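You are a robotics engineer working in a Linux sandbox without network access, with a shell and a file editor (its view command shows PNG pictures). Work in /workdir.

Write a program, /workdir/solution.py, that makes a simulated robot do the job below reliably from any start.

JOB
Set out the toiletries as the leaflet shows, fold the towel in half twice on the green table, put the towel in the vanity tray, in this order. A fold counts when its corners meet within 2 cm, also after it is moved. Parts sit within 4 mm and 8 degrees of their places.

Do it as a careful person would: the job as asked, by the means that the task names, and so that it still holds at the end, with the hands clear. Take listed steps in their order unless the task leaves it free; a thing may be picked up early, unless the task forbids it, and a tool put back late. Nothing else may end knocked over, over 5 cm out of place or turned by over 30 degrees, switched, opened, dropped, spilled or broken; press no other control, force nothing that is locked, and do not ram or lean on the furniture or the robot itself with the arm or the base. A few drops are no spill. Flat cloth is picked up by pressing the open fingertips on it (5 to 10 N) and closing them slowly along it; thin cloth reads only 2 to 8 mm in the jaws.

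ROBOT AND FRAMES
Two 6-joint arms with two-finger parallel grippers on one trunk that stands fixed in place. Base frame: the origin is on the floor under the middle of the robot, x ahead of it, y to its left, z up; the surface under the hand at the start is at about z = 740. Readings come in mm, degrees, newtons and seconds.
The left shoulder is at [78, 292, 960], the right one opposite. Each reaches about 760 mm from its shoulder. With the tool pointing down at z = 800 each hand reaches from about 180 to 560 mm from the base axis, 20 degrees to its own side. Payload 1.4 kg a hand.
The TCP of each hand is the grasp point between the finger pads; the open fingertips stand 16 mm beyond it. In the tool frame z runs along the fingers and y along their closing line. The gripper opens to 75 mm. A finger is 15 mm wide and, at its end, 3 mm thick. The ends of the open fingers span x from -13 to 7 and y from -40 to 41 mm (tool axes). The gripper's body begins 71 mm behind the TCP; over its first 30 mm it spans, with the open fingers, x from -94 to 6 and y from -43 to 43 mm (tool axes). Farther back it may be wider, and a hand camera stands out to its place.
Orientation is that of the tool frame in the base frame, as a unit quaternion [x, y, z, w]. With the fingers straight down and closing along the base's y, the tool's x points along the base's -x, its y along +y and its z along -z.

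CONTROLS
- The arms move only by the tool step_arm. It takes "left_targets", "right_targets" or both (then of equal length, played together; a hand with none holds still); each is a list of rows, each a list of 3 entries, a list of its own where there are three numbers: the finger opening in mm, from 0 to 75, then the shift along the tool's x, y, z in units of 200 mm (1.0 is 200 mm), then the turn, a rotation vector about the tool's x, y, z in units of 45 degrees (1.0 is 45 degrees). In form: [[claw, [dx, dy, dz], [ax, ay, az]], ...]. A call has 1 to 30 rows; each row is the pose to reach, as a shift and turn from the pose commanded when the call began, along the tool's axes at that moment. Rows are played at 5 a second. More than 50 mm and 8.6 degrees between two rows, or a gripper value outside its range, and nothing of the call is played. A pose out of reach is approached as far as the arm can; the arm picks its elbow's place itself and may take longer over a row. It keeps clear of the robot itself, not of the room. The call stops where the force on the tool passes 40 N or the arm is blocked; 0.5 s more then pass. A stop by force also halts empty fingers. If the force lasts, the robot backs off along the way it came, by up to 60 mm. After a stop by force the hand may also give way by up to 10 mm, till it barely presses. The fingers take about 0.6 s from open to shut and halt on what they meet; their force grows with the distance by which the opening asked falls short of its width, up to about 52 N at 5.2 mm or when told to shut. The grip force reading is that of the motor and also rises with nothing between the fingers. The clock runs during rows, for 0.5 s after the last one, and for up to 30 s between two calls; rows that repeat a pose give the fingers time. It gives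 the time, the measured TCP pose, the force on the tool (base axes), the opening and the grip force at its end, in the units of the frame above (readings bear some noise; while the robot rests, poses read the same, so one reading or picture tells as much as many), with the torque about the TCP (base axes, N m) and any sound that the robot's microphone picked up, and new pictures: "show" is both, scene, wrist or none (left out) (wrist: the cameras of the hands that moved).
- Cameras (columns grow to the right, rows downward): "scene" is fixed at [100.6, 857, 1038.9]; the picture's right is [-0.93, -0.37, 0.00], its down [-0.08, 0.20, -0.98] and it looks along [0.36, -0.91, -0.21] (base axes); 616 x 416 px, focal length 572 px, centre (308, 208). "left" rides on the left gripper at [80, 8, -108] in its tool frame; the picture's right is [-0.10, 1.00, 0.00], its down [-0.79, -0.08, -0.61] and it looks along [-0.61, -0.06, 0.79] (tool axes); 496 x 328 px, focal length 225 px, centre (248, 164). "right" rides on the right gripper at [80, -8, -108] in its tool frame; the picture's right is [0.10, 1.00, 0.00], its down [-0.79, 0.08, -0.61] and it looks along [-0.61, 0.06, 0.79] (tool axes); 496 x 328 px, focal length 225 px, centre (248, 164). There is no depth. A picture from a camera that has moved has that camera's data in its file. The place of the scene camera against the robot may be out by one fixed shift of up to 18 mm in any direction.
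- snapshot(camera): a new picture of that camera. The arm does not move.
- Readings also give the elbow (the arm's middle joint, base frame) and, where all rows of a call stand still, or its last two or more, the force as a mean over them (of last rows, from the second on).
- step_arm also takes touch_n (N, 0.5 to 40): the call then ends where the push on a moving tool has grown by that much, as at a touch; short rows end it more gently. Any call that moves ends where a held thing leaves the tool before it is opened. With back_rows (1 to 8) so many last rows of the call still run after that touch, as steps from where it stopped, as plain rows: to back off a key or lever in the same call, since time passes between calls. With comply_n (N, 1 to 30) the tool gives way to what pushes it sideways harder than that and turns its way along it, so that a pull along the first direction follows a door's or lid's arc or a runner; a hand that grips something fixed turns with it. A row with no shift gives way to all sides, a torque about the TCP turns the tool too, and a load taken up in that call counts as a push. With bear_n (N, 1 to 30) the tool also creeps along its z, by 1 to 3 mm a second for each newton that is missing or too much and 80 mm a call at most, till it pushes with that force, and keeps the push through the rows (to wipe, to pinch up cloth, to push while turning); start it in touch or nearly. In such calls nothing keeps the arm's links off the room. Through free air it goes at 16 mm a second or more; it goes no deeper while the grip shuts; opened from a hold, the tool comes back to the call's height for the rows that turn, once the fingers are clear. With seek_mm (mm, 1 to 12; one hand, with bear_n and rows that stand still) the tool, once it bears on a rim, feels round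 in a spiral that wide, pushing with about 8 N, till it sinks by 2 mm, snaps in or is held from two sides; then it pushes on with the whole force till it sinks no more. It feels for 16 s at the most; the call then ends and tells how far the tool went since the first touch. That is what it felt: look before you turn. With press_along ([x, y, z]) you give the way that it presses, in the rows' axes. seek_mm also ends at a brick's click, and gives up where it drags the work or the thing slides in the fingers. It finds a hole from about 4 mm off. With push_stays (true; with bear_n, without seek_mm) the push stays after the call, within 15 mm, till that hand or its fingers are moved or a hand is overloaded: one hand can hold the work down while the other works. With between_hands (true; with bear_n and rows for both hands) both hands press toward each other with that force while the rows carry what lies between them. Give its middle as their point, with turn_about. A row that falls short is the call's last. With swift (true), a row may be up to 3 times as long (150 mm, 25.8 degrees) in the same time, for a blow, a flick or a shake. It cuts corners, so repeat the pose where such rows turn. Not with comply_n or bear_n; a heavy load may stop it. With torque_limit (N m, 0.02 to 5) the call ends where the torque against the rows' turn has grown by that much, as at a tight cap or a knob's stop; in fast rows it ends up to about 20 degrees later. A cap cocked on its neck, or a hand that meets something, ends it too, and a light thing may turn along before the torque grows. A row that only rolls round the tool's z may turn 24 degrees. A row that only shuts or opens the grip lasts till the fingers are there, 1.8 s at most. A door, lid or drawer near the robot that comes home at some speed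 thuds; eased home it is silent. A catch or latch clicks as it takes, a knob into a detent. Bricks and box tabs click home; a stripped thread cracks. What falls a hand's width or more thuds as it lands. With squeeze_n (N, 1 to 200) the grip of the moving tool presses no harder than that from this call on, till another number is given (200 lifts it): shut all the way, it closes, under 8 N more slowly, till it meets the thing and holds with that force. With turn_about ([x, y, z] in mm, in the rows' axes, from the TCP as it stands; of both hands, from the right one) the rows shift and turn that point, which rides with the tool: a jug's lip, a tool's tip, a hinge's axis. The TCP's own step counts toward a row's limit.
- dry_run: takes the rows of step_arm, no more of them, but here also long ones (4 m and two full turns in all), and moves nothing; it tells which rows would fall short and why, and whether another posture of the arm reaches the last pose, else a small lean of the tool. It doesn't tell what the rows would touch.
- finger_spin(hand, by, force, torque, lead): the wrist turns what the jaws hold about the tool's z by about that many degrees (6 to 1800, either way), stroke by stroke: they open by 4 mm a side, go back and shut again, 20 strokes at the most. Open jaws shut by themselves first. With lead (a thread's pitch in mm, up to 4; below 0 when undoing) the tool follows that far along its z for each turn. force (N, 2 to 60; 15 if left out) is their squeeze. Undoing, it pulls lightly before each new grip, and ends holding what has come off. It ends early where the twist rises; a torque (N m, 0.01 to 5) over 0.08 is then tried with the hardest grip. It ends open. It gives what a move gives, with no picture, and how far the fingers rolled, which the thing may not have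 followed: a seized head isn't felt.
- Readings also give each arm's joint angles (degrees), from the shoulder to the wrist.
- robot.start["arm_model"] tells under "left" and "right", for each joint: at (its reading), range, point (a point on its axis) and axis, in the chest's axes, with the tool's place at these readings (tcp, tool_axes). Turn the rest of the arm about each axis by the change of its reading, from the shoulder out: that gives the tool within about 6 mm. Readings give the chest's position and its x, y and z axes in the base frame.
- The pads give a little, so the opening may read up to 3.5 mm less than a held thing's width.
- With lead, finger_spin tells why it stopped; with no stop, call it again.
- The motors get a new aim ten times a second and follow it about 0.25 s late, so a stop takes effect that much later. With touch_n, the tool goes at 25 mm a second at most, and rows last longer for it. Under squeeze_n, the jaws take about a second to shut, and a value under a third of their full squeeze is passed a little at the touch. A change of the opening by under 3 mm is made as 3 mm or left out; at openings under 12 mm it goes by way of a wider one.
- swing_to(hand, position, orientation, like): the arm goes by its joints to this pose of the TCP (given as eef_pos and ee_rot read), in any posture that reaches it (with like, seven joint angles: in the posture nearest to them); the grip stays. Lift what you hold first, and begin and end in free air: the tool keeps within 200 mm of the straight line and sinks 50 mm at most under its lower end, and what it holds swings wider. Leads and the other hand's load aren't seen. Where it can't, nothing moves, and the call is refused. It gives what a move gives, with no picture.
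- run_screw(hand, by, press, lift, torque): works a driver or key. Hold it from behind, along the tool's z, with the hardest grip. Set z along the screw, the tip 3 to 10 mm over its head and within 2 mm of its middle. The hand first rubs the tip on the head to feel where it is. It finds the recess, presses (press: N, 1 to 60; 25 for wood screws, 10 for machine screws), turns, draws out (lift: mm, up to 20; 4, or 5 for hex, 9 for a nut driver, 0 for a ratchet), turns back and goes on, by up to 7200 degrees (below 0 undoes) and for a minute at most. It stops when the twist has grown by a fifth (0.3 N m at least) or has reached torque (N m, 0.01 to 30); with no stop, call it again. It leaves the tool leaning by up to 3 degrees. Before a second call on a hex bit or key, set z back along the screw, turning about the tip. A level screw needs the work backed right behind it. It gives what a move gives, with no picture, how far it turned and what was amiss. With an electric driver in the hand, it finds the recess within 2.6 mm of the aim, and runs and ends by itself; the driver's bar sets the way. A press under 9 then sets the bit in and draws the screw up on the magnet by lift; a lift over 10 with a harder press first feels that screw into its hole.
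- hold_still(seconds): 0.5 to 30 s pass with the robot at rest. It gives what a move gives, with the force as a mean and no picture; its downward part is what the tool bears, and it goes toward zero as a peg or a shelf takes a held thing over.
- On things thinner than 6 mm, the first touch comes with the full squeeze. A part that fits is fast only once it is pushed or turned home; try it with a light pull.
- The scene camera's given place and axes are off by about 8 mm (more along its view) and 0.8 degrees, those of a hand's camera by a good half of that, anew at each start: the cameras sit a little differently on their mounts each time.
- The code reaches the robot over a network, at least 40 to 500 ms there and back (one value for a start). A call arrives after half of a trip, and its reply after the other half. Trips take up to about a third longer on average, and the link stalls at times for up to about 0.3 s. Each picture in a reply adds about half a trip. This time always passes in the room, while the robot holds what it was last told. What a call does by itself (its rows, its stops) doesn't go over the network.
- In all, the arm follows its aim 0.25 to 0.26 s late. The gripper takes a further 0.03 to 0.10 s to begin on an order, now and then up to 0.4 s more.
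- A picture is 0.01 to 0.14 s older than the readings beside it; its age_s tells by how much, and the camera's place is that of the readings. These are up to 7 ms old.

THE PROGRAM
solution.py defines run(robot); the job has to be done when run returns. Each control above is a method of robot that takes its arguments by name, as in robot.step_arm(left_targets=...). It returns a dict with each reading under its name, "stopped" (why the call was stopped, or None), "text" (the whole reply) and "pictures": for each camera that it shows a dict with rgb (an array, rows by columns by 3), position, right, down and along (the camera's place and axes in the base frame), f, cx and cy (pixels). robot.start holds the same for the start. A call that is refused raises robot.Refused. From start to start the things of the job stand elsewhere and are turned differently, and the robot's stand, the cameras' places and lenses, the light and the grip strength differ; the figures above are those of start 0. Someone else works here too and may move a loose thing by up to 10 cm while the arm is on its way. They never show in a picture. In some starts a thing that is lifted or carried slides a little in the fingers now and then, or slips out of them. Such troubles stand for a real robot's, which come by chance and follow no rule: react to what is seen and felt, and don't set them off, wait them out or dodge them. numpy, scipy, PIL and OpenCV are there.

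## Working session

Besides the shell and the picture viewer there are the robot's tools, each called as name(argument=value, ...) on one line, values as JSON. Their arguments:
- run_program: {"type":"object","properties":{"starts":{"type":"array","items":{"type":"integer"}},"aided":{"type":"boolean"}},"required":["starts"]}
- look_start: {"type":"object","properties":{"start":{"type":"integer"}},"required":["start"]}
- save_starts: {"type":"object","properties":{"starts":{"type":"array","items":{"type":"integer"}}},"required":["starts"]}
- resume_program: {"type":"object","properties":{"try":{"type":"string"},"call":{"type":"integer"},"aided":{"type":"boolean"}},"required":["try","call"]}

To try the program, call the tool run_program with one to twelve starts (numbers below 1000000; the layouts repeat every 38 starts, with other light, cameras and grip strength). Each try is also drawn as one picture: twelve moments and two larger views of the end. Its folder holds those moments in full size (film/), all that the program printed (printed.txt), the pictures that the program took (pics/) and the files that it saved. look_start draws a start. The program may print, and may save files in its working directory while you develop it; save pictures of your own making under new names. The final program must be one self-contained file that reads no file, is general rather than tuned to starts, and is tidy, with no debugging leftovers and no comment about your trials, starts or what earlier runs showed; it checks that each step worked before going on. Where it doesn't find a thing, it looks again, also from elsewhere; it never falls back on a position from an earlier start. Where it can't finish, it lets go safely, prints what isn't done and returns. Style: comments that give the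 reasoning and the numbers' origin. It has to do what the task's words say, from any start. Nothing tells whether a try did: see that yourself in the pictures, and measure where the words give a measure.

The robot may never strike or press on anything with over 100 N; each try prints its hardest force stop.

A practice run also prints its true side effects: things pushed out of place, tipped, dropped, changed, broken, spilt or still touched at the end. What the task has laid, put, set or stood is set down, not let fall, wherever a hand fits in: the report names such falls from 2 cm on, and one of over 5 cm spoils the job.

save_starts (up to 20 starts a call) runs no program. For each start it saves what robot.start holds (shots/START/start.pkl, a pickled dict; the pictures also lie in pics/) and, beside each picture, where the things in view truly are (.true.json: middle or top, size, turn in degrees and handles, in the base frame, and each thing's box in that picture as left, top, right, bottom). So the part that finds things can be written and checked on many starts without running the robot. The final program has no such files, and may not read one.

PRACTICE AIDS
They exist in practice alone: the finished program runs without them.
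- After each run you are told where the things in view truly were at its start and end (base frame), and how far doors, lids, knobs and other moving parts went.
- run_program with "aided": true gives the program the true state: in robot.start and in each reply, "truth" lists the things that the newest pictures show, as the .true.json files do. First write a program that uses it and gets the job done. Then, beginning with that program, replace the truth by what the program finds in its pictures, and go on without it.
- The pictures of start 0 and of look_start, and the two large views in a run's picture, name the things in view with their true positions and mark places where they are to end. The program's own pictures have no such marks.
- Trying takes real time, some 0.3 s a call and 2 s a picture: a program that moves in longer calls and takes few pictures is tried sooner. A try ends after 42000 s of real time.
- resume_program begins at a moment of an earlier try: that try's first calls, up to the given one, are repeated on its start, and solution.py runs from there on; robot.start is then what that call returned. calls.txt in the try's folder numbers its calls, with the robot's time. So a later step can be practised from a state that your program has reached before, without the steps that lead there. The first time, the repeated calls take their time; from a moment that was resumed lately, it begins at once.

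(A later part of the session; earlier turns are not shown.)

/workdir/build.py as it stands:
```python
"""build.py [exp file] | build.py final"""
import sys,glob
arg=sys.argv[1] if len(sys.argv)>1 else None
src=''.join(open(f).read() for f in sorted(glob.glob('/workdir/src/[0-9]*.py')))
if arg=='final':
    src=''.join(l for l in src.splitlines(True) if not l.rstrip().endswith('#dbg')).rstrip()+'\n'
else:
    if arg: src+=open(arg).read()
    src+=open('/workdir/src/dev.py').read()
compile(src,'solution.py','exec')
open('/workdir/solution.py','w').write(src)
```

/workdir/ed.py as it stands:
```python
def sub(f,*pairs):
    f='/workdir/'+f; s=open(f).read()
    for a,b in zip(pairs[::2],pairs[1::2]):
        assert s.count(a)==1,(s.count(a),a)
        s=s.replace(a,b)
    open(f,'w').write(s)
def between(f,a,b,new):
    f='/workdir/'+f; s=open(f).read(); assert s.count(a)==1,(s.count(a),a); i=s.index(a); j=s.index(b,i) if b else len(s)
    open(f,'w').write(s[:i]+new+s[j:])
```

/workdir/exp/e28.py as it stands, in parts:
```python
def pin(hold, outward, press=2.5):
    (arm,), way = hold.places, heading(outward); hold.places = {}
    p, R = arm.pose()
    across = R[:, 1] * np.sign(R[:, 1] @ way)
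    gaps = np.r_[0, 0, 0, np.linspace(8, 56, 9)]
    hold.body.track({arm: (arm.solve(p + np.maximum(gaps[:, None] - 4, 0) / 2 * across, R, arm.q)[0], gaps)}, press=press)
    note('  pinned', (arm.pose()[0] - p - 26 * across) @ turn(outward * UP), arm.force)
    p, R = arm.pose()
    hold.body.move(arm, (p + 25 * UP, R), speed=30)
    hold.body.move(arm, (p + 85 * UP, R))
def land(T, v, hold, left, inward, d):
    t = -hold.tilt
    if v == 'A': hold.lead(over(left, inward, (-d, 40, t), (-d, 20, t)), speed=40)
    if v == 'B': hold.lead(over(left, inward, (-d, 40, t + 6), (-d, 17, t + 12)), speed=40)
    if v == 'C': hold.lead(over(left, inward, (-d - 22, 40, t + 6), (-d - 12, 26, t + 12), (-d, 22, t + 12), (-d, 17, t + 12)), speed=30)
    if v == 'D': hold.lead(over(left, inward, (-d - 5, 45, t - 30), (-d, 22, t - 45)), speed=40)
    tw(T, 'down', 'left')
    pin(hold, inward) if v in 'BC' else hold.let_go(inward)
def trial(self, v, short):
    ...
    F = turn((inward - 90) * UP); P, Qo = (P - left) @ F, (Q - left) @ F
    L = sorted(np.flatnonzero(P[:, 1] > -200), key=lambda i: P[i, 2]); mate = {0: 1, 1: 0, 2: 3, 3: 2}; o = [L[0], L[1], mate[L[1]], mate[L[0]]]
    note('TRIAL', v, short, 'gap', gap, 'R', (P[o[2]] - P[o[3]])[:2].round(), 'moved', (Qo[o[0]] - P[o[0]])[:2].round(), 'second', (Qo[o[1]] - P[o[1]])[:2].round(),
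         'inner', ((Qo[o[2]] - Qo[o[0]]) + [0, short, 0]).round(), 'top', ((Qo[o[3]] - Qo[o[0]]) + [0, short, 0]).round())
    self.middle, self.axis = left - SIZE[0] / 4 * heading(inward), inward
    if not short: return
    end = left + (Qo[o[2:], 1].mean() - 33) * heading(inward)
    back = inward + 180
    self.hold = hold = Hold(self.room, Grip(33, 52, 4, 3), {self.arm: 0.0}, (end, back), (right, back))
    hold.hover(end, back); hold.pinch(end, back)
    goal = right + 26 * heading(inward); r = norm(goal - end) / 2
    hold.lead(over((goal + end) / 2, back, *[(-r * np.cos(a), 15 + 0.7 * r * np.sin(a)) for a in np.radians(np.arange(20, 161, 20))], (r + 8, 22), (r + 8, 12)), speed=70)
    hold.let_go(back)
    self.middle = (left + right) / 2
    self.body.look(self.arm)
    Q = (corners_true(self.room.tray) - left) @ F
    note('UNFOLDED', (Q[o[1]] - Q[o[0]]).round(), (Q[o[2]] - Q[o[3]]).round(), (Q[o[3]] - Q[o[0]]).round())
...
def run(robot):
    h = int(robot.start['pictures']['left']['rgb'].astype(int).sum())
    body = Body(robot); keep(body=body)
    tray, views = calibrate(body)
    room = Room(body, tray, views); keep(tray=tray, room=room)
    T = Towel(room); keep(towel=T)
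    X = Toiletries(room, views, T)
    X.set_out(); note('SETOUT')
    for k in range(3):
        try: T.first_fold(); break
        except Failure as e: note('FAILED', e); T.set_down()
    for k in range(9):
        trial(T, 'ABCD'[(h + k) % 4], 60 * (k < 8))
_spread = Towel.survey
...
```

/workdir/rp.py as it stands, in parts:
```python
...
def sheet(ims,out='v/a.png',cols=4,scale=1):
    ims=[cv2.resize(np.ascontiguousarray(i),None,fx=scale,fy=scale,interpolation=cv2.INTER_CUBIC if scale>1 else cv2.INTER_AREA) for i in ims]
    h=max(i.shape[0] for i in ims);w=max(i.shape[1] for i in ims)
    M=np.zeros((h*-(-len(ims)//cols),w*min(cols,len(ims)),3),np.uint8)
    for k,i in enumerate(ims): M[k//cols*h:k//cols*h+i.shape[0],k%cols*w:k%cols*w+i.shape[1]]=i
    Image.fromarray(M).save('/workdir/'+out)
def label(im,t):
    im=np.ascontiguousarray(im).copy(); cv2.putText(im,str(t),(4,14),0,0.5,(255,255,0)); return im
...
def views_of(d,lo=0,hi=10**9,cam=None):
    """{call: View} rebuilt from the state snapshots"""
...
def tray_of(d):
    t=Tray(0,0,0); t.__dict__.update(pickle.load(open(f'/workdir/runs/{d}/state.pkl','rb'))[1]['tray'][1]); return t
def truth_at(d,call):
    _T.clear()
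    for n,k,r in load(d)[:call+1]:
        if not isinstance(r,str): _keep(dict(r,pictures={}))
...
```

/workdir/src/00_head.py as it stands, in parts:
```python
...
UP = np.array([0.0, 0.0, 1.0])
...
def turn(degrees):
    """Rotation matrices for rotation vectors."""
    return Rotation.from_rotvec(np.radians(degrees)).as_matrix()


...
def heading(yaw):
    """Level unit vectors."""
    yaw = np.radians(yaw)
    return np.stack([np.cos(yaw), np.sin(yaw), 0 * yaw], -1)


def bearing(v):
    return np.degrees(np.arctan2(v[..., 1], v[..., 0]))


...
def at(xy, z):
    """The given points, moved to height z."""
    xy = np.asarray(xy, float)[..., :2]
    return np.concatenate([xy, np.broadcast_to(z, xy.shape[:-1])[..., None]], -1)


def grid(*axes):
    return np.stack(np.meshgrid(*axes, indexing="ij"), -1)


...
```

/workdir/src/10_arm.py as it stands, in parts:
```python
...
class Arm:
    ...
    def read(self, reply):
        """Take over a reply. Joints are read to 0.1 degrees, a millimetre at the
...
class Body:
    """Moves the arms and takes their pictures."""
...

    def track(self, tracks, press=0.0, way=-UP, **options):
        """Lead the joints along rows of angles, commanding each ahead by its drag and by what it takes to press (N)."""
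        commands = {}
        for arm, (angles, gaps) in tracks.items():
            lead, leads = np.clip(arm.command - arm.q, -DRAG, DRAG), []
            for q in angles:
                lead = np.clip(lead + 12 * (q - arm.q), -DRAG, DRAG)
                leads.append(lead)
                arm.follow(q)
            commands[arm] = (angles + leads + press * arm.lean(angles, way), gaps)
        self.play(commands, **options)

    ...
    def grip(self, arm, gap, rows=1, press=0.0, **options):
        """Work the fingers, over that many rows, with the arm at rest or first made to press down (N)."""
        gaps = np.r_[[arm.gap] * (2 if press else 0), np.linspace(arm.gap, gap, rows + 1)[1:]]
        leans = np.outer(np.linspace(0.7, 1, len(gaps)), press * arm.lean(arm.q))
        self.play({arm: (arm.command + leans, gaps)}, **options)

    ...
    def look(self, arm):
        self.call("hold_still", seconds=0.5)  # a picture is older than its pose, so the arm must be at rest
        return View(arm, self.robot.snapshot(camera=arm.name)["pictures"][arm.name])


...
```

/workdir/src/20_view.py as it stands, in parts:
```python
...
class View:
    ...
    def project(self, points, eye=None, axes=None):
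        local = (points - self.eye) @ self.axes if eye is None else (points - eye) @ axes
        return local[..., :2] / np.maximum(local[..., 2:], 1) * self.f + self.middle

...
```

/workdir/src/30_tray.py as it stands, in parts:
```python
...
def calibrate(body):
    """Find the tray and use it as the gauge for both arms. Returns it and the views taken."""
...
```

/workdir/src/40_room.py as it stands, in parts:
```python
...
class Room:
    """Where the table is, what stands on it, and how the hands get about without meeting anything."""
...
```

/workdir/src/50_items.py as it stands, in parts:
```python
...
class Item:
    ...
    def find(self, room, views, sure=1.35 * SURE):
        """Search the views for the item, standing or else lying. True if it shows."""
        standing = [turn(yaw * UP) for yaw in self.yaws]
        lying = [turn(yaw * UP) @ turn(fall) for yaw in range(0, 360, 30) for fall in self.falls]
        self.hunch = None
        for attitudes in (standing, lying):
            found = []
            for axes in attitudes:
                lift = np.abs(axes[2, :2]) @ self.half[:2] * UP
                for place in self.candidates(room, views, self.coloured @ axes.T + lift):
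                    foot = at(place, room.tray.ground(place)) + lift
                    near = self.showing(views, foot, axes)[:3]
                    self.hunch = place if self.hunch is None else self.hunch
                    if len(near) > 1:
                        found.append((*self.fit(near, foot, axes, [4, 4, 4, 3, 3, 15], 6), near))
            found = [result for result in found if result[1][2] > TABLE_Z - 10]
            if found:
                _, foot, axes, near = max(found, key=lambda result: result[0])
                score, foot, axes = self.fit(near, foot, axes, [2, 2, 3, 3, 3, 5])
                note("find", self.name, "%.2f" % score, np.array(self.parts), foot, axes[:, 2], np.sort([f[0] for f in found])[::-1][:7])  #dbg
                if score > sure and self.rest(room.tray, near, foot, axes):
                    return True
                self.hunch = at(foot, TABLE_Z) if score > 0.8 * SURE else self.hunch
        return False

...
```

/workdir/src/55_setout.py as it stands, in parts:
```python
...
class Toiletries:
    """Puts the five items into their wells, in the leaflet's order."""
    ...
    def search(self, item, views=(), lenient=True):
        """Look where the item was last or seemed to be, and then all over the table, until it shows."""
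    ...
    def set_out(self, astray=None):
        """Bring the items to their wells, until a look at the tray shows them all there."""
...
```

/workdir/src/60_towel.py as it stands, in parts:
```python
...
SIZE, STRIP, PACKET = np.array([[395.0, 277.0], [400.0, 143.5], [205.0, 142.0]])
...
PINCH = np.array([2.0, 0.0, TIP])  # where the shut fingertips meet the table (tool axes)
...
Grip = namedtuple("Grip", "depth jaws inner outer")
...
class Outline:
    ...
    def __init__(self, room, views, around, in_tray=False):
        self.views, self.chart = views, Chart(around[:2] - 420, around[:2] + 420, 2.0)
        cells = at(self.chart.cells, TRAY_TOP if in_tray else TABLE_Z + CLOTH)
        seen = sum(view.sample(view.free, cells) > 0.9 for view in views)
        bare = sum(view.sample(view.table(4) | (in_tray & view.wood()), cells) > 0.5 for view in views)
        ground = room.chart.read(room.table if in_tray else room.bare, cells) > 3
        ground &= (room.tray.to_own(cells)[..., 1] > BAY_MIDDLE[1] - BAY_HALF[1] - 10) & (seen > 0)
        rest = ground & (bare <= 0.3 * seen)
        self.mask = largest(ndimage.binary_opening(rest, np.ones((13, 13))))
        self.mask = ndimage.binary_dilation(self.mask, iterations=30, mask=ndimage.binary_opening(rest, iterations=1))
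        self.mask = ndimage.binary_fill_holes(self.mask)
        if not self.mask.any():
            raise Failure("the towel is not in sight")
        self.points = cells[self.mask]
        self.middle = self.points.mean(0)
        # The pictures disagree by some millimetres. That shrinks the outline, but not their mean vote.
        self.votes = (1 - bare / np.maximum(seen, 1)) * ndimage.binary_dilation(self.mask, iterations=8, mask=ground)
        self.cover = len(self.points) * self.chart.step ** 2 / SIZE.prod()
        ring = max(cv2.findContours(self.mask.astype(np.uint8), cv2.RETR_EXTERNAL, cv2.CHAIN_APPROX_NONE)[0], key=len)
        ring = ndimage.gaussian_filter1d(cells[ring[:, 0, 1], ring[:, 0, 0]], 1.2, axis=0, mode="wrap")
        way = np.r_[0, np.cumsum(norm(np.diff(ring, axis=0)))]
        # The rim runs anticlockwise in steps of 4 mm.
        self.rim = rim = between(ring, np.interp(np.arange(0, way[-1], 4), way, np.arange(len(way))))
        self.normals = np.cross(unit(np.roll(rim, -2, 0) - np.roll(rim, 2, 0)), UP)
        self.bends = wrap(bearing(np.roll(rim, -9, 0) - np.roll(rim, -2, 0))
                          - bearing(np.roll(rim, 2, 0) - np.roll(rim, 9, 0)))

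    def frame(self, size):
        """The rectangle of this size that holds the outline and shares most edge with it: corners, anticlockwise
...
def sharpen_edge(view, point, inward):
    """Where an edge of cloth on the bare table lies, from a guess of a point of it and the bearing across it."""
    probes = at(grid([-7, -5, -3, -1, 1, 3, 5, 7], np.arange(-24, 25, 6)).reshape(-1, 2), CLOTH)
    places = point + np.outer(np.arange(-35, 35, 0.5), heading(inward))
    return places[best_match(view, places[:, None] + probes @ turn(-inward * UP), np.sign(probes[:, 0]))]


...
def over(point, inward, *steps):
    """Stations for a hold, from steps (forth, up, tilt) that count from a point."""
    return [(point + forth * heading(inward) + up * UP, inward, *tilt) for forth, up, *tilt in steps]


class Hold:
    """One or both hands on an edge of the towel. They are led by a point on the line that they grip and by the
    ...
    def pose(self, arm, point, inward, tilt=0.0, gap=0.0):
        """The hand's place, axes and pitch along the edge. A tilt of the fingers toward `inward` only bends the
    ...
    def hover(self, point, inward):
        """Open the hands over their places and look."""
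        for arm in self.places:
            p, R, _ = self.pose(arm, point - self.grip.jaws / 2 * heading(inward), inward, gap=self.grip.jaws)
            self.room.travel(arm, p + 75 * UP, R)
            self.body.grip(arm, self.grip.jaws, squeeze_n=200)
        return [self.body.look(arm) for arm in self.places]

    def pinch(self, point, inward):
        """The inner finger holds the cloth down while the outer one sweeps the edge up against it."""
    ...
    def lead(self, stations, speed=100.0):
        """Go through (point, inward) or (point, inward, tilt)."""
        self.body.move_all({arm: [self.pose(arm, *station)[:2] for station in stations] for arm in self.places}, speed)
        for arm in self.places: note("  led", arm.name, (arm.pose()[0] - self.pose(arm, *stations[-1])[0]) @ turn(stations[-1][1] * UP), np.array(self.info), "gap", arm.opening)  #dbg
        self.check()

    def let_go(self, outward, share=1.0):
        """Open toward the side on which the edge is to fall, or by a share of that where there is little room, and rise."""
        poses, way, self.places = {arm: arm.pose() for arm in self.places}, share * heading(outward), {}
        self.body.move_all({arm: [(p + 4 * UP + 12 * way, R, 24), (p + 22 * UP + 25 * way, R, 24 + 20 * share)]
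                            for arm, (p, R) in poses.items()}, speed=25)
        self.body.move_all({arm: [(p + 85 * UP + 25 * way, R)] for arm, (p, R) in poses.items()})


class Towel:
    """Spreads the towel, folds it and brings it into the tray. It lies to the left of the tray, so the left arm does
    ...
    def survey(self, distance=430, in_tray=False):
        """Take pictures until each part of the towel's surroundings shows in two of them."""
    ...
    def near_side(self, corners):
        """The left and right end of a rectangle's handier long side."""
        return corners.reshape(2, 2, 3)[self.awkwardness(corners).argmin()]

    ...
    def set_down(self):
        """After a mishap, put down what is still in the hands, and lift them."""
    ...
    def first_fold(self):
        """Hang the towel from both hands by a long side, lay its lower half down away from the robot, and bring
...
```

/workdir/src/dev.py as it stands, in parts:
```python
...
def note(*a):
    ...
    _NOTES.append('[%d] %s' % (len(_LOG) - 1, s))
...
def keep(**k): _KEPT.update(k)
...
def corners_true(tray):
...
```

run_program(starts=[167,160,157], aided=true)

```text
start 167: the program ran to its end; ended at 628 s after 413 calls; force stops 0; side effects: none; picture: runs/050_start167/film.png
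truly, at the start (base frame, mm): lotion bottle middle [565.0, 114.0, 779.0], turned 4.0 degrees; mouthwash bottle middle [372.0, -79.0, 779.0], turned -161.0 degrees; bath gel bottle middle [460.0, -393.0, 779.0], turned -28.0 degrees; dental kit middle [347.0, -332.0, 785.0], turned -27.0 degrees; wrapped soap middle [381.0, -211.0, 750.0], turned -54.0 degrees; towel middle [590.0, 283.0, 762.0], its own corners [[591.0, 318.0, 743.0], [655.0, 212.0, 744.0], [584.0, 178.0, 767.0], [499.0, 371.0, 743.0]], 27% lying open; green table top [680.0, 120.0, 740.0], turned -90.0 degrees; vanity tray top [570.0, -141.0, 746.0], turned -90.0 degrees; vanity tray middle [570.0, -175.0, 752.0], turned -90.0 degrees
truly, at the end (base frame, mm): lotion bottle middle [680.0, -279.0, 787.0], turned -42.0 degrees; mouthwash bottle middle [630.0, -278.0, 787.0], turned 167.0 degrees; bath gel bottle middle [581.0, -278.0, 787.0], turned -11.0 degrees; dental kit middle [531.0, -279.0, 793.0], turned -91.0 degrees; wrapped soap middle [471.0, -280.0, 768.0], turned -65.0 degrees; towel middle [440.0, 99.0, 755.0], its own corners [[460.0, 220.0, 743.0], [366.0, -10.0, 743.0], [365.0, -1.0, 749.0], [380.0, 124.0, 769.0]], 28% lying open; green table top [680.0, 120.0, 740.0], turned -90.0 degrees; vanity tray top [570.0, -141.0, 746.0], turned -90.0 degrees; vanity tray middle [570.0, -175.0, 752.0], turned -90.0 degrees; leaflet middle [882.0, 37.0, 873.0], turned -79.0 degrees
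 line 2315, in trial
    if max(norm(Q[o[1]] - Q[o[0]]), norm(Q[o[2]] - Q[o[3]])) > 32 or norm(Q[o[3]] - Q[o[0]]) < 370: raise RuntimeError('spoilt')
                                                                                                    ^^^^^^^^^^^^^^^^^^^^^^^^^^^^
RuntimeError: spoilt

start 160: the program ran to its end; ended at 790 s after 487 calls; force stops 0; side effects: none; picture: runs/050_start160/film.png
truly, at the start (base frame, mm): lotion bottle middle [355.0, 163.0, 779.0], turned -175.0 degrees; mouthwash bottle middle [454.0, -271.0, 779.0], turned 134.0 degrees; bath gel bottle middle [281.0, 43.0, 779.0], turned -135.0 degrees; dental kit middle [293.0, 140.0, 785.0], turned -155.0 degrees; wrapped soap middle [267.0, -69.0, 750.0], turned -138.0 degrees; towel middle [401.0, 327.0, 762.0], its own corners [[397.0, 363.0, 743.0], [496.0, 282.0, 743.0], [444.0, 231.0, 761.0], [295.0, 384.0, 743.0]], 29% lying open; green table top [580.0, 220.0, 740.0], turned -90.0 degrees; vanity tray top [470.0, -41.0, 746.0], turned -90.0 degrees; vanity tray middle [470.0, -75.0, 752.0], turned -90.0 degrees
truly, at the end (base frame, mm): lotion bottle middle [581.0, -178.0, 787.0], turned 155.0 degrees; mouthwash bottle middle [531.0, -178.0, 787.0], turned 149.0 degrees; bath gel bottle middle [481.0, -178.0, 787.0], turned 171.0 degrees; dental kit middle [431.0, -178.0, 793.0], turned 91.0 degrees; wrapped soap middle [371.0, -179.0, 768.0], turned 149.0 degrees; towel middle [334.0, 188.0, 755.0], its own corners [[367.0, 315.0, 743.0], [263.0, 78.0, 743.0], [262.0, 85.0, 749.0], [278.0, 207.0, 765.0]], 29% lying open; green table top [580.0, 220.0, 740.0], turned -90.0 degrees; vanity tray top [470.0, -41.0, 746.0], turned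 -90.0 degrees; vanity tray middle [470.0, -75.0, 752.0], turned -90.0 degrees; leaflet middle [779.0, 41.0, 873.0], turned -96.0 degrees
 line 2315, in trial
    if max(norm(Q[o[1]] - Q[o[0]]), norm(Q[o[2]] - Q[o[3]])) > 32 or norm(Q[o[3]] - Q[o[0]]) < 370: raise RuntimeError('spoilt')
                                                                                                    ^^^^^^^^^^^^^^^^^^^^^^^^^^^^
RuntimeError: spoilt

start 157: the program ran to its end; ended at 815 s after 499 calls; force stops 0; side effects: none; picture: runs/050_start157/film.png
truly, at the start (base frame, mm): lotion bottle middle [373.0, -16.0, 779.0], turned 157.0 degrees; mouthwash bottle middle [424.0, 128.0, 779.0], turned 86.0 degrees; bath gel bottle middle [393.0, -82.0, 779.0], turned 153.0 degrees; dental kit middle [385.0, -136.0, 785.0], turned -83.0 degrees; wrapped soap middle [479.0, -381.0, 750.0], turned -97.0 degrees; towel middle [518.0, 202.0, 762.0], its own corners [[519.0, 236.0, 743.0], [584.0, 131.0, 744.0], [510.0, 98.0, 772.0], [426.0, 290.0, 743.0]], 28% lying open; green table top [680.0, 120.0, 740.0], turned -90.0 degrees; vanity tray top [570.0, -141.0, 746.0], turned -90.0 degrees; vanity tray middle [570.0, -175.0, 752.0], turned -90.0 degrees
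truly, at the end (base frame, mm): lotion bottle middle [681.0, -278.0, 787.0], turned 144.0 degrees; mouthwash bottle middle [629.0, -279.0, 787.0], turned 45.0 degrees; bath gel bottle middle [580.0, -278.0, 787.0], turned -149.0 degrees; dental kit middle [531.0, -279.0, 793.0], turned -90.0 degrees; wrapped soap middle [470.0, -279.0, 768.0], turned -80.0 degrees; towel middle [445.0, 109.0, 755.0], its own corners [[488.0, 221.0, 743.0], [375.0, 0.0, 743.0], [371.0, 8.0, 748.0], [385.0, 111.0, 767.0]], 28% lying open; green table top [680.0, 120.0, 740.0], turned -90.0 degrees; vanity tray top [570.0, -141.0, 746.0], turned -90.0 degrees; vanity tray middle [570.0, -175.0, 752.0], turned -90.0 degrees; leaflet middle [862.0, -56.0, 873.0], turned -101.0 degrees
 line 2315, in trial
    if max(norm(Q[o[1]] - Q[o[0]]), norm(Q[o[2]] - Q[o[3]])) > 32 or norm(Q[o[3]] - Q[o[0]]) < 370: raise RuntimeError('spoilt')
                                                                                                    ^^^^^^^^^^^^^^^^^^^^^^^^^^^^
RuntimeError: spoilt
```

```bash
cd /workdir; grep -hE "TRIAL|UNFOLDED|pinned|Error|Fail" runs/050_*/notes.txt | cut -c1-170
```

```text
[482]   pinned [-3.07  5.   -3.99] [-1.6 -0.4 -0.5]
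[486] TRIAL C 60 gap 4.10 R [ 1. 16.] moved [ 1. -1.] second [ 1. -2.] inner [-10.   7.  15.] top [-4.  5. 19.]
[499] UNFOLDED [-102. -111.   24.] [-4.  8.  5.] [-111. -222.    0.]
    if max(norm(Q[o[1]] - Q[o[0]]), norm(Q[o[2]] - Q[o[3]])) > 32 or norm(Q[o[3]] - Q[o[0]]) < 370: raise RuntimeError('spoilt')
RuntimeError: spoilt
[471]   pinned [-3.53  3.36 -4.49] [-2.4 -0.9  0.6]
[475] TRIAL C 60 gap 4.60 R [-4. 13.] moved [-2. -1.] second [-2.  0.] inner [-13.  -4.  15.] top [ -7. -11.  24.]
[487] UNFOLDED [ -92. -106.   22.] [-1.  7.  6.] [-110. -234.    0.]
    if max(norm(Q[o[1]] - Q[o[0]]), norm(Q[o[2]] - Q[o[3]])) > 32 or norm(Q[o[3]] - Q[o[0]]) < 370: raise RuntimeError('spoilt')
RuntimeError: spoilt
[397]   pinned [-2.79  2.97 -4.86] [ 1.9 -1.3 -0.2]
[401] TRIAL C 60 gap 4.80 R [-3. 11.] moved [-1.  1.] second [0. 0.] inner [-8. -4. 12.] top [ -7. -11.  19.]
[413] UNFOLDED [-81. -95.  26.] [-1.  9.  6.] [ -96. -229.    0.]
    if max(norm(Q[o[1]] - Q[o[0]]), norm(Q[o[2]] - Q[o[3]])) > 32 or norm(Q[o[3]] - Q[o[0]]) < 370: raise RuntimeError('spoilt')
RuntimeError: spoilt
```

```bash
cd /workdir && python3 - <<'E'
from ed import *
sub('exp/e28.py',"press=2.5","press=0.0","(-d, 40, t + 6), (-d, 17, t + 12)","(-d, 40, t + 6), (-d, 10, t + 12)","(-d, 22, t + 12), (-d, 17, t + 12)","(-d, 22, t + 12), (-d, 10, t + 12)",
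"Grip(33, 52, 4, 3)","Grip(33, 48, 4, 4)","np.r_[0, 0, 0, np","np.r_[0, np","h = int(robot.start['pictures']['left']['rgb'].astype(int).sum())","h = int(robot.start['pictures']['left']['rgb'].astype(int).sum()) // 7",
"raise RuntimeError('spoilt')","return True","        trial(T, 'ABCD'[(h + k) % 4], 60 * (k < 8))","        if trial(T, 'ABCD'[(h + k) % 4], 70 * (k < 8)): break")
E
python3 build.py exp/e28.py
```

```text
(no output)
```

run_program(starts=[167,160,157], aided=true)

```text
start 167: the program ran to its end; ended at 789 s after 502 calls; force stops 0; side effects: none; picture: runs/051_start167/film.png
truly, at the start (base frame, mm): lotion bottle middle [565.0, 114.0, 779.0], turned 4.0 degrees; mouthwash bottle middle [372.0, -79.0, 779.0], turned -161.0 degrees; bath gel bottle middle [460.0, -393.0, 779.0], turned -28.0 degrees; dental kit middle [347.0, -332.0, 785.0], turned -27.0 degrees; wrapped soap middle [381.0, -211.0, 750.0], turned -54.0 degrees; towel middle [590.0, 283.0, 762.0], its own corners [[591.0, 318.0, 743.0], [655.0, 212.0, 744.0], [584.0, 178.0, 767.0], [499.0, 371.0, 743.0]], 27% lying open; green table top [680.0, 120.0, 740.0], turned -90.0 degrees; vanity tray top [570.0, -141.0, 746.0], turned -90.0 degrees; vanity tray middle [570.0, -175.0, 752.0], turned -90.0 degrees
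truly, at the end (base frame, mm): lotion bottle middle [662.0, -226.0, 789.0], turned -33.0 degrees; mouthwash bottle middle [613.0, -225.0, 789.0], turned 159.0 degrees; bath gel bottle middle [563.0, -224.0, 789.0], turned -21.0 degrees; dental kit middle [512.0, -222.0, 795.0], turned -92.0 degrees; wrapped soap middle [453.0, -220.0, 770.0], turned -69.0 degrees; towel middle [443.0, 174.0, 746.0], its own corners [[371.0, 364.0, 743.0], [386.0, -28.0, 751.0], [386.0, 5.0, 775.0], [377.0, 369.0, 753.0]], 50% lying open; green table top [680.0, 120.0, 740.0], turned -90.0 degrees; vanity tray top [557.0, -83.0, 758.0], turned -92.0 degrees; vanity tray middle [556.0, -117.0, 762.0], turned -92.0 degrees; leaflet middle [882.0, 37.0, 873.0], turned -79.0 degrees
**options)
    ~~~~~~~~~^^^^^^^^^^^^^^^^^^^^^
  File "solution.py", line 300, in play
    raise (Slipped if "left the tool" in reply["stopped"] else Failure)(reply["stopped"])
<run_path>.Slipped: stopped in row 11 (left hand): the held thing left the tool; the commanded pose is now the measured one

start 160: the program ran to its end; ended at 785 s after 506 calls; force stops 0; side effects: none; picture: runs/051_start160/film.png
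truly, at the start (base frame, mm): lotion bottle middle [355.0, 163.0, 779.0], turned -175.0 degrees; mouthwash bottle middle [454.0, -271.0, 779.0], turned 134.0 degrees; bath gel bottle middle [281.0, 43.0, 779.0], turned -135.0 degrees; dental kit middle [293.0, 140.0, 785.0], turned -155.0 degrees; wrapped soap middle [267.0, -69.0, 750.0], turned -138.0 degrees; towel middle [401.0, 327.0, 762.0], its own corners [[397.0, 363.0, 743.0], [496.0, 282.0, 743.0], [444.0, 231.0, 761.0], [295.0, 384.0, 743.0]], 29% lying open; green table top [580.0, 220.0, 740.0], turned -90.0 degrees; vanity tray top [470.0, -41.0, 746.0], turned -90.0 degrees; vanity tray middle [470.0, -75.0, 752.0], turned -90.0 degrees
truly, at the end (base frame, mm): lotion bottle middle [581.0, -178.0, 787.0], turned 151.0 degrees; mouthwash bottle middle [531.0, -177.0, 787.0], turned 143.0 degrees; bath gel bottle middle [480.0, -179.0, 787.0], turned 165.0 degrees; dental kit middle [430.0, -179.0, 793.0], turned 91.0 degrees; wrapped soap middle [369.0, -179.0, 768.0], turned 143.0 degrees; towel middle [325.0, 278.0, 746.0], its own corners [[258.0, 471.0, 743.0], [263.0, 74.0, 743.0], [259.0, 87.0, 749.0], [262.0, 477.0, 753.0]], 51% lying open; green table top [580.0, 220.0, 740.0], turned -90.0 degrees; vanity tray top [470.0, -41.0, 746.0], turned -90.0 degrees; vanity tray middle [470.0, -75.0, 752.0], turned -90.0 degrees
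ing(inward), inward)
    ~~~~~~~~~~^^^^^^^^^^^^^^^^^^^^^^^^^^^^^^^^^^^^^^^^^
  File "solution.py", line 1742, in pinch
    self.check()
    ~~~~~~~~~~^^
  File "solution.py", line 1746, in check
    raise Slipped("the towel is not in the fingers")
<run_path>.Slipped: the towel is not in the fingers

start 157: the program ran to its end; ended at 807 s after 487 calls; force stops 0; side effects: none; picture: runs/051_start157/film.png
truly, at the start (base frame, mm): lotion bottle middle [373.0, -16.0, 779.0], turned 157.0 degrees; mouthwash bottle middle [424.0, 128.0, 779.0], turned 86.0 degrees; bath gel bottle middle [393.0, -82.0, 779.0], turned 153.0 degrees; dental kit middle [385.0, -136.0, 785.0], turned -83.0 degrees; wrapped soap middle [479.0, -381.0, 750.0], turned -97.0 degrees; towel middle [518.0, 202.0, 762.0], its own corners [[519.0, 236.0, 743.0], [584.0, 131.0, 744.0], [510.0, 98.0, 772.0], [426.0, 290.0, 743.0]], 28% lying open; green table top [680.0, 120.0, 740.0], turned -90.0 degrees; vanity tray top [570.0, -141.0, 746.0], turned -90.0 degrees; vanity tray middle [570.0, -175.0, 752.0], turned -90.0 degrees
truly, at the end (base frame, mm): lotion bottle middle [679.0, -278.0, 787.0], turned 134.0 degrees; mouthwash bottle middle [631.0, -278.0, 787.0], turned 31.0 degrees; bath gel bottle middle [581.0, -279.0, 787.0], turned -140.0 degrees; dental kit middle [530.0, -278.0, 793.0], turned -90.0 degrees; wrapped soap middle [471.0, -278.0, 768.0], turned -84.0 degrees; towel middle [441.0, 163.0, 746.0], its own corners [[379.0, 362.0, 743.0], [360.0, -29.0, 743.0], [393.0, -33.0, 758.0], [380.0, 362.0, 755.0]], 51% lying open; green table top [680.0, 120.0, 740.0], turned -90.0 degrees; vanity tray top [570.0, -141.0, 746.0], turned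 -90.0 degrees; vanity tray middle [570.0, -175.0, 752.0], turned -90.0 degrees; leaflet middle [862.0, -56.0, 873.0], turned -101.0 degrees
```

```bash
cd /workdir; grep -hE "TRIAL|UNFOLDED|pinned|Error|Fail" runs/051_*/notes.txt | cut -c1-170
```

```text
[387] TRIAL D 70 gap 4.80 R [ 1. 12.] moved [1. 0.] second [ 1. -2.] inner [ 6. 10. 13.] top [-6. -7. 18.]
[400] UNFOLDED [ 1.  8. 12.] [7. 7. 7.] [  -4. -393.    0.]
[431] TRIAL A 70 gap 4.80 R [7. 7.] moved [ 0. -4.] second [ 0. -6.] inner [ 9. 17. 12.] top [-12.  -3.  14.]
[443] UNFOLDED [ 1.  2. 11.] [19.  0. 11.] [  -6. -392.    0.]
[471]   pinned [-1.49  0.33 -0.77] [ 1.6 -1.2 -0.3]
[475] TRIAL B 70 gap 5.20 R [19.  0.] moved [ 1. -6.] second [ 1. -7.] inner [23. 26. 11.] top [-16.  -6.   6.]
[487] UNFOLDED [ 1.  0. 12.] [33. -3. 15.] [ -10. -391.    0.]
[421] TRIAL D 70 gap 4.60 R [-6. 22.] moved [0. 0.] second [0. 1.] inner [-4.  5. 16.] top [ 2.  2. 24.]
[434] UNFOLDED [ 4.  6. 10.] [-4. 12.  6.] [  -1. -396.    0.]
[468] TRIAL A 70 gap 4.60 R [-4. 12.] moved [0. 0.] second [0. 0.] inner [-6. 11. 14.] top [-4.  8. 23.]
[481] UNFOLDED [ 4.  6. 10.] [-5. 12.  6.] [  -3. -396.    0.]
[370]   pinned [-0.8  -0.03  1.19] [ 1.4 -0.2 -0.6]
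[374] TRIAL C 70 gap 4.50 R [ 3. 14.] moved [-0. -1.] second [ 1. -2.] inner [ 0.  5. 17.] top [ 4.  1. 21.]
[386] UNFOLDED [ 5.  7. 10.] [-2. 11.  5.] [  -2. -395.    0.]
[421] TRIAL D 70 gap 4.80 R [-2. 11.] moved [ 1. -2.] second [ 1. -2.] inner [-1.  6. 16.] top [-2.  1. 21.]
[434] UNFOLDED [ 5.  6. 10.] [-2. 11.  5.] [   6. -396.    0.]
[465] TRIAL A 70 gap 4.70 R [-2. 11.] moved [-0. -7.] second [ 1. -7.] inner [-2. 23. 14.] top [ 2. 14. 19.]
[478] UNFOLDED [ 6.  6. 10.] [-3. 10.  6.] [   6. -394.    0.]
    raise (Slipped if "left the tool" in reply["stopped"] else Failure)(reply["stopped"])
```

```bash
cd /workdir && cat > t1.py <<'E'
from rp import *
import re
ims=[]
for s in (167,175,173,168,178,170):
    d='049_start%d'%s; N=open(f'runs/{d}/notes.txt').read()
    m=re.search(r'\[(\d+)\] FOLD2 (\S+)',N); c=int(m[1]); print(s,m[2])
    V=views_of(d,c-14,c+6,'left'); tray=tray_of(d); truth_at(d,c); C=corners_true(tray); c0=C[C[:,2].argmin()]
    ks=list(V)
    row=[cv2.resize(V[k].raw[:200,150:390],(240,200)) for k in ks if k<c and V[k].opening<20][-3:]
    v=V[[k for k in ks if k>c][0]]
    cells=at(c0[:2]+grid(np.arange(-20,180,1.),np.arange(-200,40,1.)),755.)
    row.append(label(cv2.remap(v.raw,v.project(cells).astype(np.float32),None,cv2.INTER_CUBIC),s))
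    ims.append(row)
sheet([r[i] for i in range(4) for r in ims],cols=6)
E
python3 t1.py
```

```text
167 [[1,193,3],[-6,-7,18],[3,10,13],[2,8,7]]
175 [[-10,180,3],[-6,-6,24],[-8,6,11],[-4,3,6]]
173 [[-11,203,3],[-12,-5,18],[0,14,12],[3,3,6]]
168 [[-4,193,3],[3,4,18],[9,20,12],[1,6,4]]
178 [[-10,200,4],[3,12,17],[4,22,9],[-1,12,5]]
170 [[-10,202,3],[-1,8,18],[4,16,10],[4,8,5]]
```

View /workdir/v/a.png

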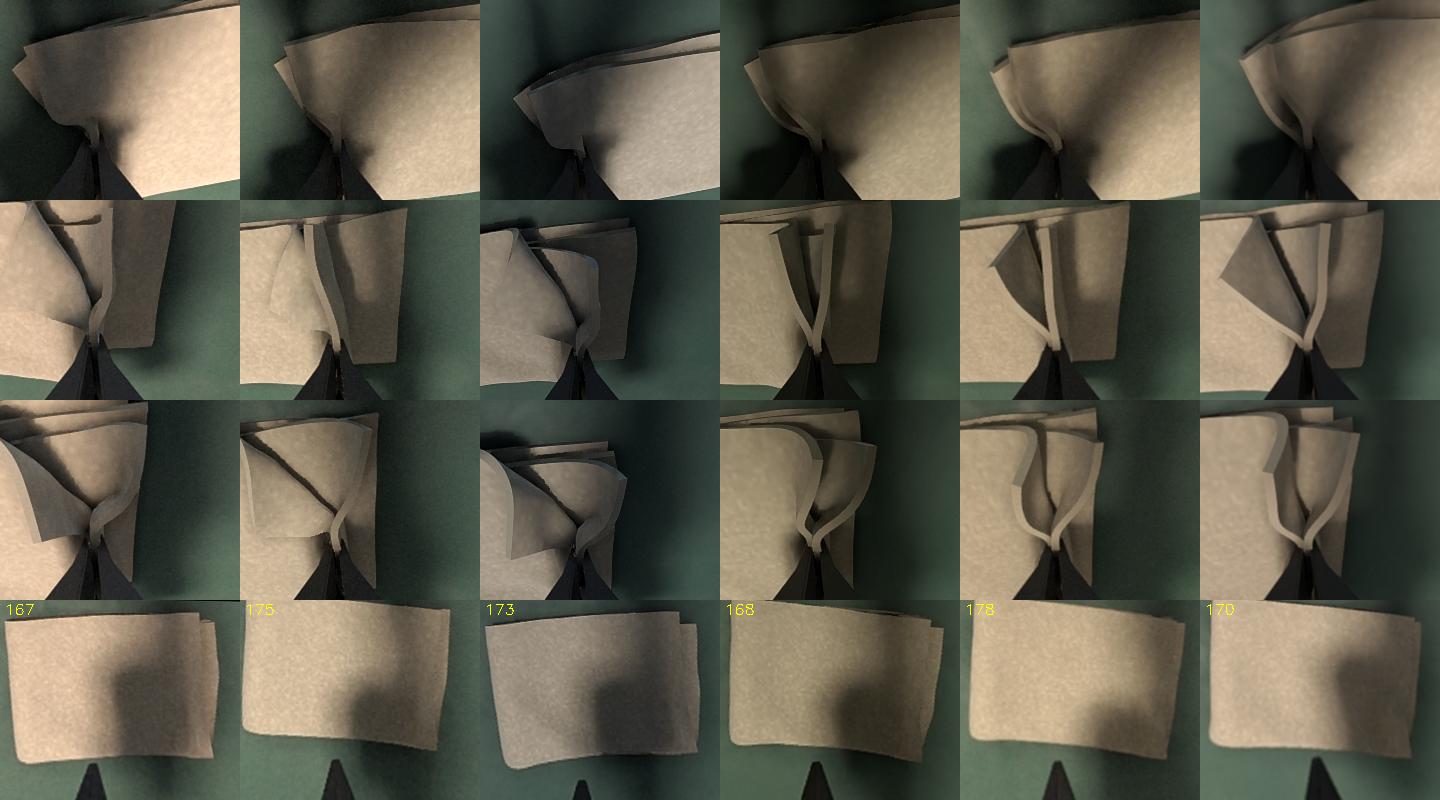

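```bash
cd /workdir && for s in 049_start167 049_start175 049_start173 048_start158; do grep -E "inset 2" runs/$s/notes.txt | head -2 | tail -1 | cut -c1-20; done; cat > exp/e29.py <<'E'
def trial(self, grip, tilt, right, left, inward, fold):
    depth = grip.depth
    self.hold = hold = Hold(self.room, grip, {self.arm: 0.0}, (right, inward), (left, inward)); hold.tilt = tilt
    right = sharpen_edge(hold.hover(right + depth * heading(inward), inward)[0], right, inward)
    F = turn((inward - 90) * UP)
    P = (corners_true(self.room.tray) - right) @ F; o = sorted(np.flatnonzero(P[:, 1] < 200), key=lambda i: P[i, 2])
    try: hold.pinch(right + depth * heading(inward), inward)
    except Slipped:
        note('PINCH', grip.depth, grip.jaws, tilt, 'missed'); hold.let_go(inward + 180); return right
    self.body.look(self.arm); Q = (corners_true(self.room.tray) - right) @ F
    tip = (self.arm.pose()[0] + self.arm.pose()[1] @ PINCH - right) @ F
    gap = self.arm.opening
    with suppress(Slipped): hold.lead(over(right, inward, (depth + 4, 30), (depth + 15, 70)), speed=70)
    self.body.look(self.arm); S = (corners_true(self.room.tray) - self.arm.pose()[0] - self.arm.pose()[1] @ PINCH) @ F
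    note('PINCH', grip.depth, grip.jaws, tilt, 'gap', gap, self.arm.opening, 'tip %d' % tip[1], 'R', (P[o[1]] - P[o[0]]).round(), 'z', Q[o, 2].round(), 'lifted', S[o, 1:].round().ravel())
    with suppress(Slipped): hold.lead(over(right, inward, (depth, 30), (depth - 10, 9)), speed=50)
    hold.let_go(inward + 180)
    return right
VARIANTS = [(30, 50, 8.0), (30, 44, 14.0), (30, 44, 20.0), (25, 40, 18.0)]
def run(robot):
    h = int(robot.start['pictures']['left']['rgb'].astype(int).sum()) // 7
    body = Body(robot); keep(body=body)
    tray, views = calibrate(body)
    room = Room(body, tray, views); keep(tray=tray, room=room)
    self = T = Towel(room); keep(towel=T)
    X = Toiletries(room, views, T)
    X.set_out(); note('SETOUT')
    for k in range(3):
        try: T.first_fold(); break
        except Failure as e: note('FAILED', e); T.set_down()
    left, right = self.near_side(self.survey().frame(STRIP))
    inward = bearing(left - right)
    left, right = left + 70 * heading(inward - 90), right + 70 * heading(inward - 90)
    for k in range(12):
        d, j, t = VARIANTS[(h + k) % len(VARIANTS)]
        right = trial(T, Grip(d, j, 2, 0), t, right, left, inward, False)
_spread = Towel.survey
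def _survey(self, *a, **k):
    if len(_LOG) > 700: raise RuntimeError('enough')
    return _spread(self, *a, **k)
Towel.survey = _survey
E
python3 build.py exp/e29.py
```

```text
[345]   inset 2 [ 1.
[833]   inset 2 [4.9
[411]   inset 2 [4.5
[411]   inset 2 [-0.
```

run_program(starts=[167,160,157,158,173,176], aided=true)

```text
start 167: the program ran to its end; ended at 772 s after 525 calls; force stops 0; side effects: none; picture: runs/052_start167/film.png
truly, at the start (base frame, mm): lotion bottle middle [565.0, 114.0, 779.0], turned 4.0 degrees; mouthwash bottle middle [372.0, -79.0, 779.0], turned -161.0 degrees; bath gel bottle middle [460.0, -393.0, 779.0], turned -28.0 degrees; dental kit middle [347.0, -332.0, 785.0], turned -27.0 degrees; wrapped soap middle [381.0, -211.0, 750.0], turned -54.0 degrees; towel middle [590.0, 283.0, 762.0], its own corners [[591.0, 318.0, 743.0], [655.0, 212.0, 744.0], [584.0, 178.0, 767.0], [499.0, 371.0, 743.0]], 27% lying open; green table top [680.0, 120.0, 740.0], turned -90.0 degrees; vanity tray top [570.0, -141.0, 746.0], turned -90.0 degrees; vanity tray middle [570.0, -175.0, 752.0], turned -90.0 degrees
truly, at the end (base frame, mm): lotion bottle middle [681.0, -279.0, 787.0], turned -37.0 degrees; mouthwash bottle middle [630.0, -278.0, 787.0], turned 157.0 degrees; bath gel bottle middle [579.0, -279.0, 787.0], turned -20.0 degrees; dental kit middle [529.0, -279.0, 793.0], turned -90.0 degrees; wrapped soap middle [470.0, -280.0, 768.0], turned -65.0 degrees; towel middle [434.0, 198.0, 746.0], its own corners [[370.0, 395.0, 743.0], [366.0, 2.0, 743.0], [374.0, 3.0, 750.0], [373.0, 396.0, 752.0]], 51% lying open; green table top [680.0, 120.0, 740.0], turned -90.0 degrees; vanity tray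 top [570.0, -141.0, 746.0], turned -90.0 degrees; vanity tray middle [570.0, -175.0, 752.0], turned -90.0 degrees; leaflet middle [882.0, 37.0, 873.0], turned -79.0 degrees

start 160: the program ran to its end; ended at 829 s after 532 calls; force stops 0; side effects: none; picture: runs/052_start160/film.png
truly, at the start (base frame, mm): lotion bottle middle [355.0, 163.0, 779.0], turned -175.0 degrees; mouthwash bottle middle [454.0, -271.0, 779.0], turned 134.0 degrees; bath gel bottle middle [281.0, 43.0, 779.0], turned -135.0 degrees; dental kit middle [293.0, 140.0, 785.0], turned -155.0 degrees; wrapped soap middle [267.0, -69.0, 750.0], turned -138.0 degrees; towel middle [401.0, 327.0, 762.0], its own corners [[397.0, 363.0, 743.0], [496.0, 282.0, 743.0], [444.0, 231.0, 761.0], [295.0, 384.0, 743.0]], 29% lying open; green table top [580.0, 220.0, 740.0], turned -90.0 degrees; vanity tray top [470.0, -41.0, 746.0], turned -90.0 degrees; vanity tray middle [470.0, -75.0, 752.0], turned -90.0 degrees
truly, at the end (base frame, mm): lotion bottle middle [581.0, -177.0, 787.0], turned 154.0 degrees; mouthwash bottle middle [531.0, -178.0, 787.0], turned 145.0 degrees; bath gel bottle middle [481.0, -178.0, 787.0], turned 169.0 degrees; dental kit middle [431.0, -178.0, 793.0], turned 90.0 degrees; wrapped soap middle [371.0, -178.0, 768.0], turned 150.0 degrees; towel middle [329.0, 281.0, 746.0], its own corners [[261.0, 473.0, 743.0], [268.0, 81.0, 743.0], [274.0, 84.0, 754.0], [267.0, 479.0, 756.0]], 53% lying open; green table top [580.0, 220.0, 740.0], turned -90.0 degrees; vanity tray top [470.0, -41.0, 746.0], turned -90.0 degrees; vanity tray middle [470.0, -75.0, 752.0], turned -90.0 degrees

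start 157: the program ran to its end; ended at 960 s after 622 calls; force stops 0; side effects: none; picture: runs/052_start157/film.png
truly, at the start (base frame, mm): lotion bottle middle [373.0, -16.0, 779.0], turned 157.0 degrees; mouthwash bottle middle [424.0, 128.0, 779.0], turned 86.0 degrees; bath gel bottle middle [393.0, -82.0, 779.0], turned 153.0 degrees; dental kit middle [385.0, -136.0, 785.0], turned -83.0 degrees; wrapped soap middle [479.0, -381.0, 750.0], turned -97.0 degrees; towel middle [518.0, 202.0, 762.0], its own corners [[519.0, 236.0, 743.0], [584.0, 131.0, 744.0], [510.0, 98.0, 772.0], [426.0, 290.0, 743.0]], 28% lying open; green table top [680.0, 120.0, 740.0], turned -90.0 degrees; vanity tray top [570.0, -141.0, 746.0], turned -90.0 degrees; vanity tray middle [570.0, -175.0, 752.0], turned -90.0 degrees
truly, at the end (base frame, mm): lotion bottle middle [681.0, -278.0, 787.0], turned 139.0 degrees; mouthwash bottle middle [629.0, -279.0, 787.0], turned 39.0 degrees; bath gel bottle middle [581.0, -278.0, 787.0], turned -140.0 degrees; dental kit middle [531.0, -279.0, 793.0], turned -90.0 degrees; wrapped soap middle [470.0, -278.0, 768.0], turned -79.0 degrees; towel middle [443.0, 206.0, 746.0], its own corners [[374.0, 398.0, 743.0], [385.0, 5.0, 743.0], [382.0, 11.0, 750.0], [376.0, 403.0, 753.0]], 52% lying open; green table top [680.0, 120.0, 740.0], turned -90.0 degrees; vanity tray top [570.0, -141.0, 746.0], turned -90.0 degrees; vanity tray middle [570.0, -175.0, 752.0], turned -90.0 degrees; leaflet middle [862.0, -56.0, 873.0], turned -101.0 degrees

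start 158: the program ran to its end; ended at 983 s after 556 calls; force stops 0; side effects: none; picture: runs/052_start158/film.png
truly, at the start (base frame, mm): lotion bottle middle [419.0, 54.0, 779.0], turned 118.0 degrees; mouthwash bottle middle [395.0, -52.0, 779.0], turned 39.0 degrees; bath gel bottle middle [389.0, -157.0, 779.0], turned 139.0 degrees; dental kit middle [361.0, -311.0, 785.0], turned 155.0 degrees; wrapped soap middle [481.0, -402.0, 750.0], turned -109.0 degrees; towel middle [566.0, 309.0, 762.0], its own corners [[571.0, 336.0, 743.0], [628.0, 226.0, 743.0], [555.0, 202.0, 773.0], [486.0, 399.0, 743.0]], 28% lying open; green table top [680.0, 120.0, 740.0], turned -90.0 degrees; vanity tray top [570.0, -141.0, 746.0], turned -90.0 degrees; vanity tray middle [570.0, -175.0, 752.0], turned -90.0 degrees
truly, at the end (base frame, mm): lotion bottle middle [680.0, -278.0, 787.0], turned 80.0 degrees; mouthwash bottle middle [629.0, -278.0, 787.0], turned 6.0 degrees; dental kit middle [530.0, -279.0, 793.0], turned 90.0 degrees; wrapped soap middle [471.0, -279.0, 768.0], turned -100.0 degrees; towel middle [442.0, 205.0, 746.0], its own corners [[371.0, 399.0, 743.0], [370.0, 14.0, 743.0], [393.0, 3.0, 751.0], [374.0, 397.0, 754.0]], 52% lying open; green table top [680.0, 120.0, 740.0], turned -90.0 degrees; vanity tray top [570.0, -141.0, 746.0], turned -90.0 degrees; vanity tray middle [570.0, -175.0, 752.0], turned -90.0 degrees; leaflet middle [857.0, -110.0, 873.0], turned -81.0 degrees

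start 173: the program ran to its end; ended at 957 s after 567 calls; force stops 0; side effects: none; picture: runs/052_start173/film.png
truly, at the start (base frame, mm): lotion bottle middle [396.0, -180.0, 779.0], turned -53.0 degrees; mouthwash bottle middle [417.0, 122.0, 779.0], turned -24.0 degrees; bath gel bottle middle [454.0, 18.0, 779.0], turned 48.0 degrees; dental kit middle [509.0, -386.0, 785.0], turned -48.0 degrees; wrapped soap middle [368.0, -276.0, 750.0], turned -147.0 degrees; towel middle [524.0, 220.0, 762.0], its own corners [[530.0, 251.0, 743.0], [578.0, 137.0, 744.0], [502.0, 116.0, 774.0], [445.0, 323.0, 743.0]], 28% lying open; green table top [680.0, 120.0, 740.0], turned -90.0 degrees; vanity tray top [570.0, -141.0, 746.0], turned -90.0 degrees; vanity tray middle [570.0, -175.0, 752.0], turned -90.0 degrees
truly, at the end (base frame, mm): lotion bottle middle [679.0, -278.0, 787.0], turned -64.0 degrees; mouthwash bottle middle [630.0, -278.0, 787.0], turned -79.0 degrees; bath gel bottle middle [579.0, -279.0, 787.0], turned 11.0 degrees; dental kit middle [531.0, -278.0, 793.0], turned -89.0 degrees; wrapped soap middle [469.0, -279.0, 768.0], turned -151.0 degrees; towel middle [434.0, 206.0, 747.0], its own corners [[369.0, 401.0, 743.0], [392.0, 19.0, 743.0], [369.0, 13.0, 756.0], [374.0, 402.0, 753.0]], 51% lying open; green table top [680.0, 120.0, 740.0], turned -90.0 degrees; vanity tray top [570.0, -141.0, 746.0], turned -90.0 degrees; vanity tray middle [570.0, -175.0, 752.0], turned -90.0 degrees; leaflet middle [893.0, 90.0, 873.0], turned -81.0 degrees

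start 176: the program ran to its end; ended at 1216 s after 773 calls; force stops 0; side effects: none; picture: runs/052_start176/film.png
truly, at the start (base frame, mm): lotion bottle middle [374.0, 115.0, 779.0], turned -24.0 degrees; mouthwash bottle middle [302.0, 210.0, 779.0], turned 65.0 degrees; bath gel bottle middle [290.0, -28.0, 779.0], turned -127.0 degrees; dental kit middle [269.0, -82.0, 785.0], turned 88.0 degrees; wrapped soap middle [295.0, -299.0, 750.0], turned -167.0 degrees; towel middle [425.0, 376.0, 762.0], its own corners [[419.0, 413.0, 743.0], [514.0, 333.0, 744.0], [456.0, 277.0, 770.0], [318.0, 435.0, 743.0]], 29% lying open; green table top [580.0, 220.0, 740.0], turned -90.0 degrees; vanity tray top [470.0, -41.0, 746.0], turned -90.0 degrees; vanity tray middle [470.0, -75.0, 752.0], turned -90.0 degrees
truly, at the end (base frame, mm): lotion bottle middle [580.0, -178.0, 787.0], turned -66.0 degrees; mouthwash bottle middle [531.0, -179.0, 787.0], turned 3.0 degrees; bath gel bottle middle [479.0, -179.0, 787.0], turned -163.0 degrees; dental kit middle [431.0, -179.0, 793.0], turned 91.0 degrees; wrapped soap middle [369.0, -179.0, 768.0], turned -154.0 degrees; towel middle [328.0, 271.0, 747.0], its own corners [[265.0, 471.0, 743.0], [251.0, 80.0, 743.0], [272.0, 71.0, 753.0], [267.0, 465.0, 752.0]], 53% lying open; green table top [580.0, 220.0, 740.0], turned -90.0 degrees; vanity tray top [470.0, -41.0, 746.0], turned -90.0 degrees; vanity tray middle [470.0, -75.0, 752.0], turned -90.0 degrees; leaflet middle [748.0, 32.0, 873.0], turned -84.0 degrees
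```

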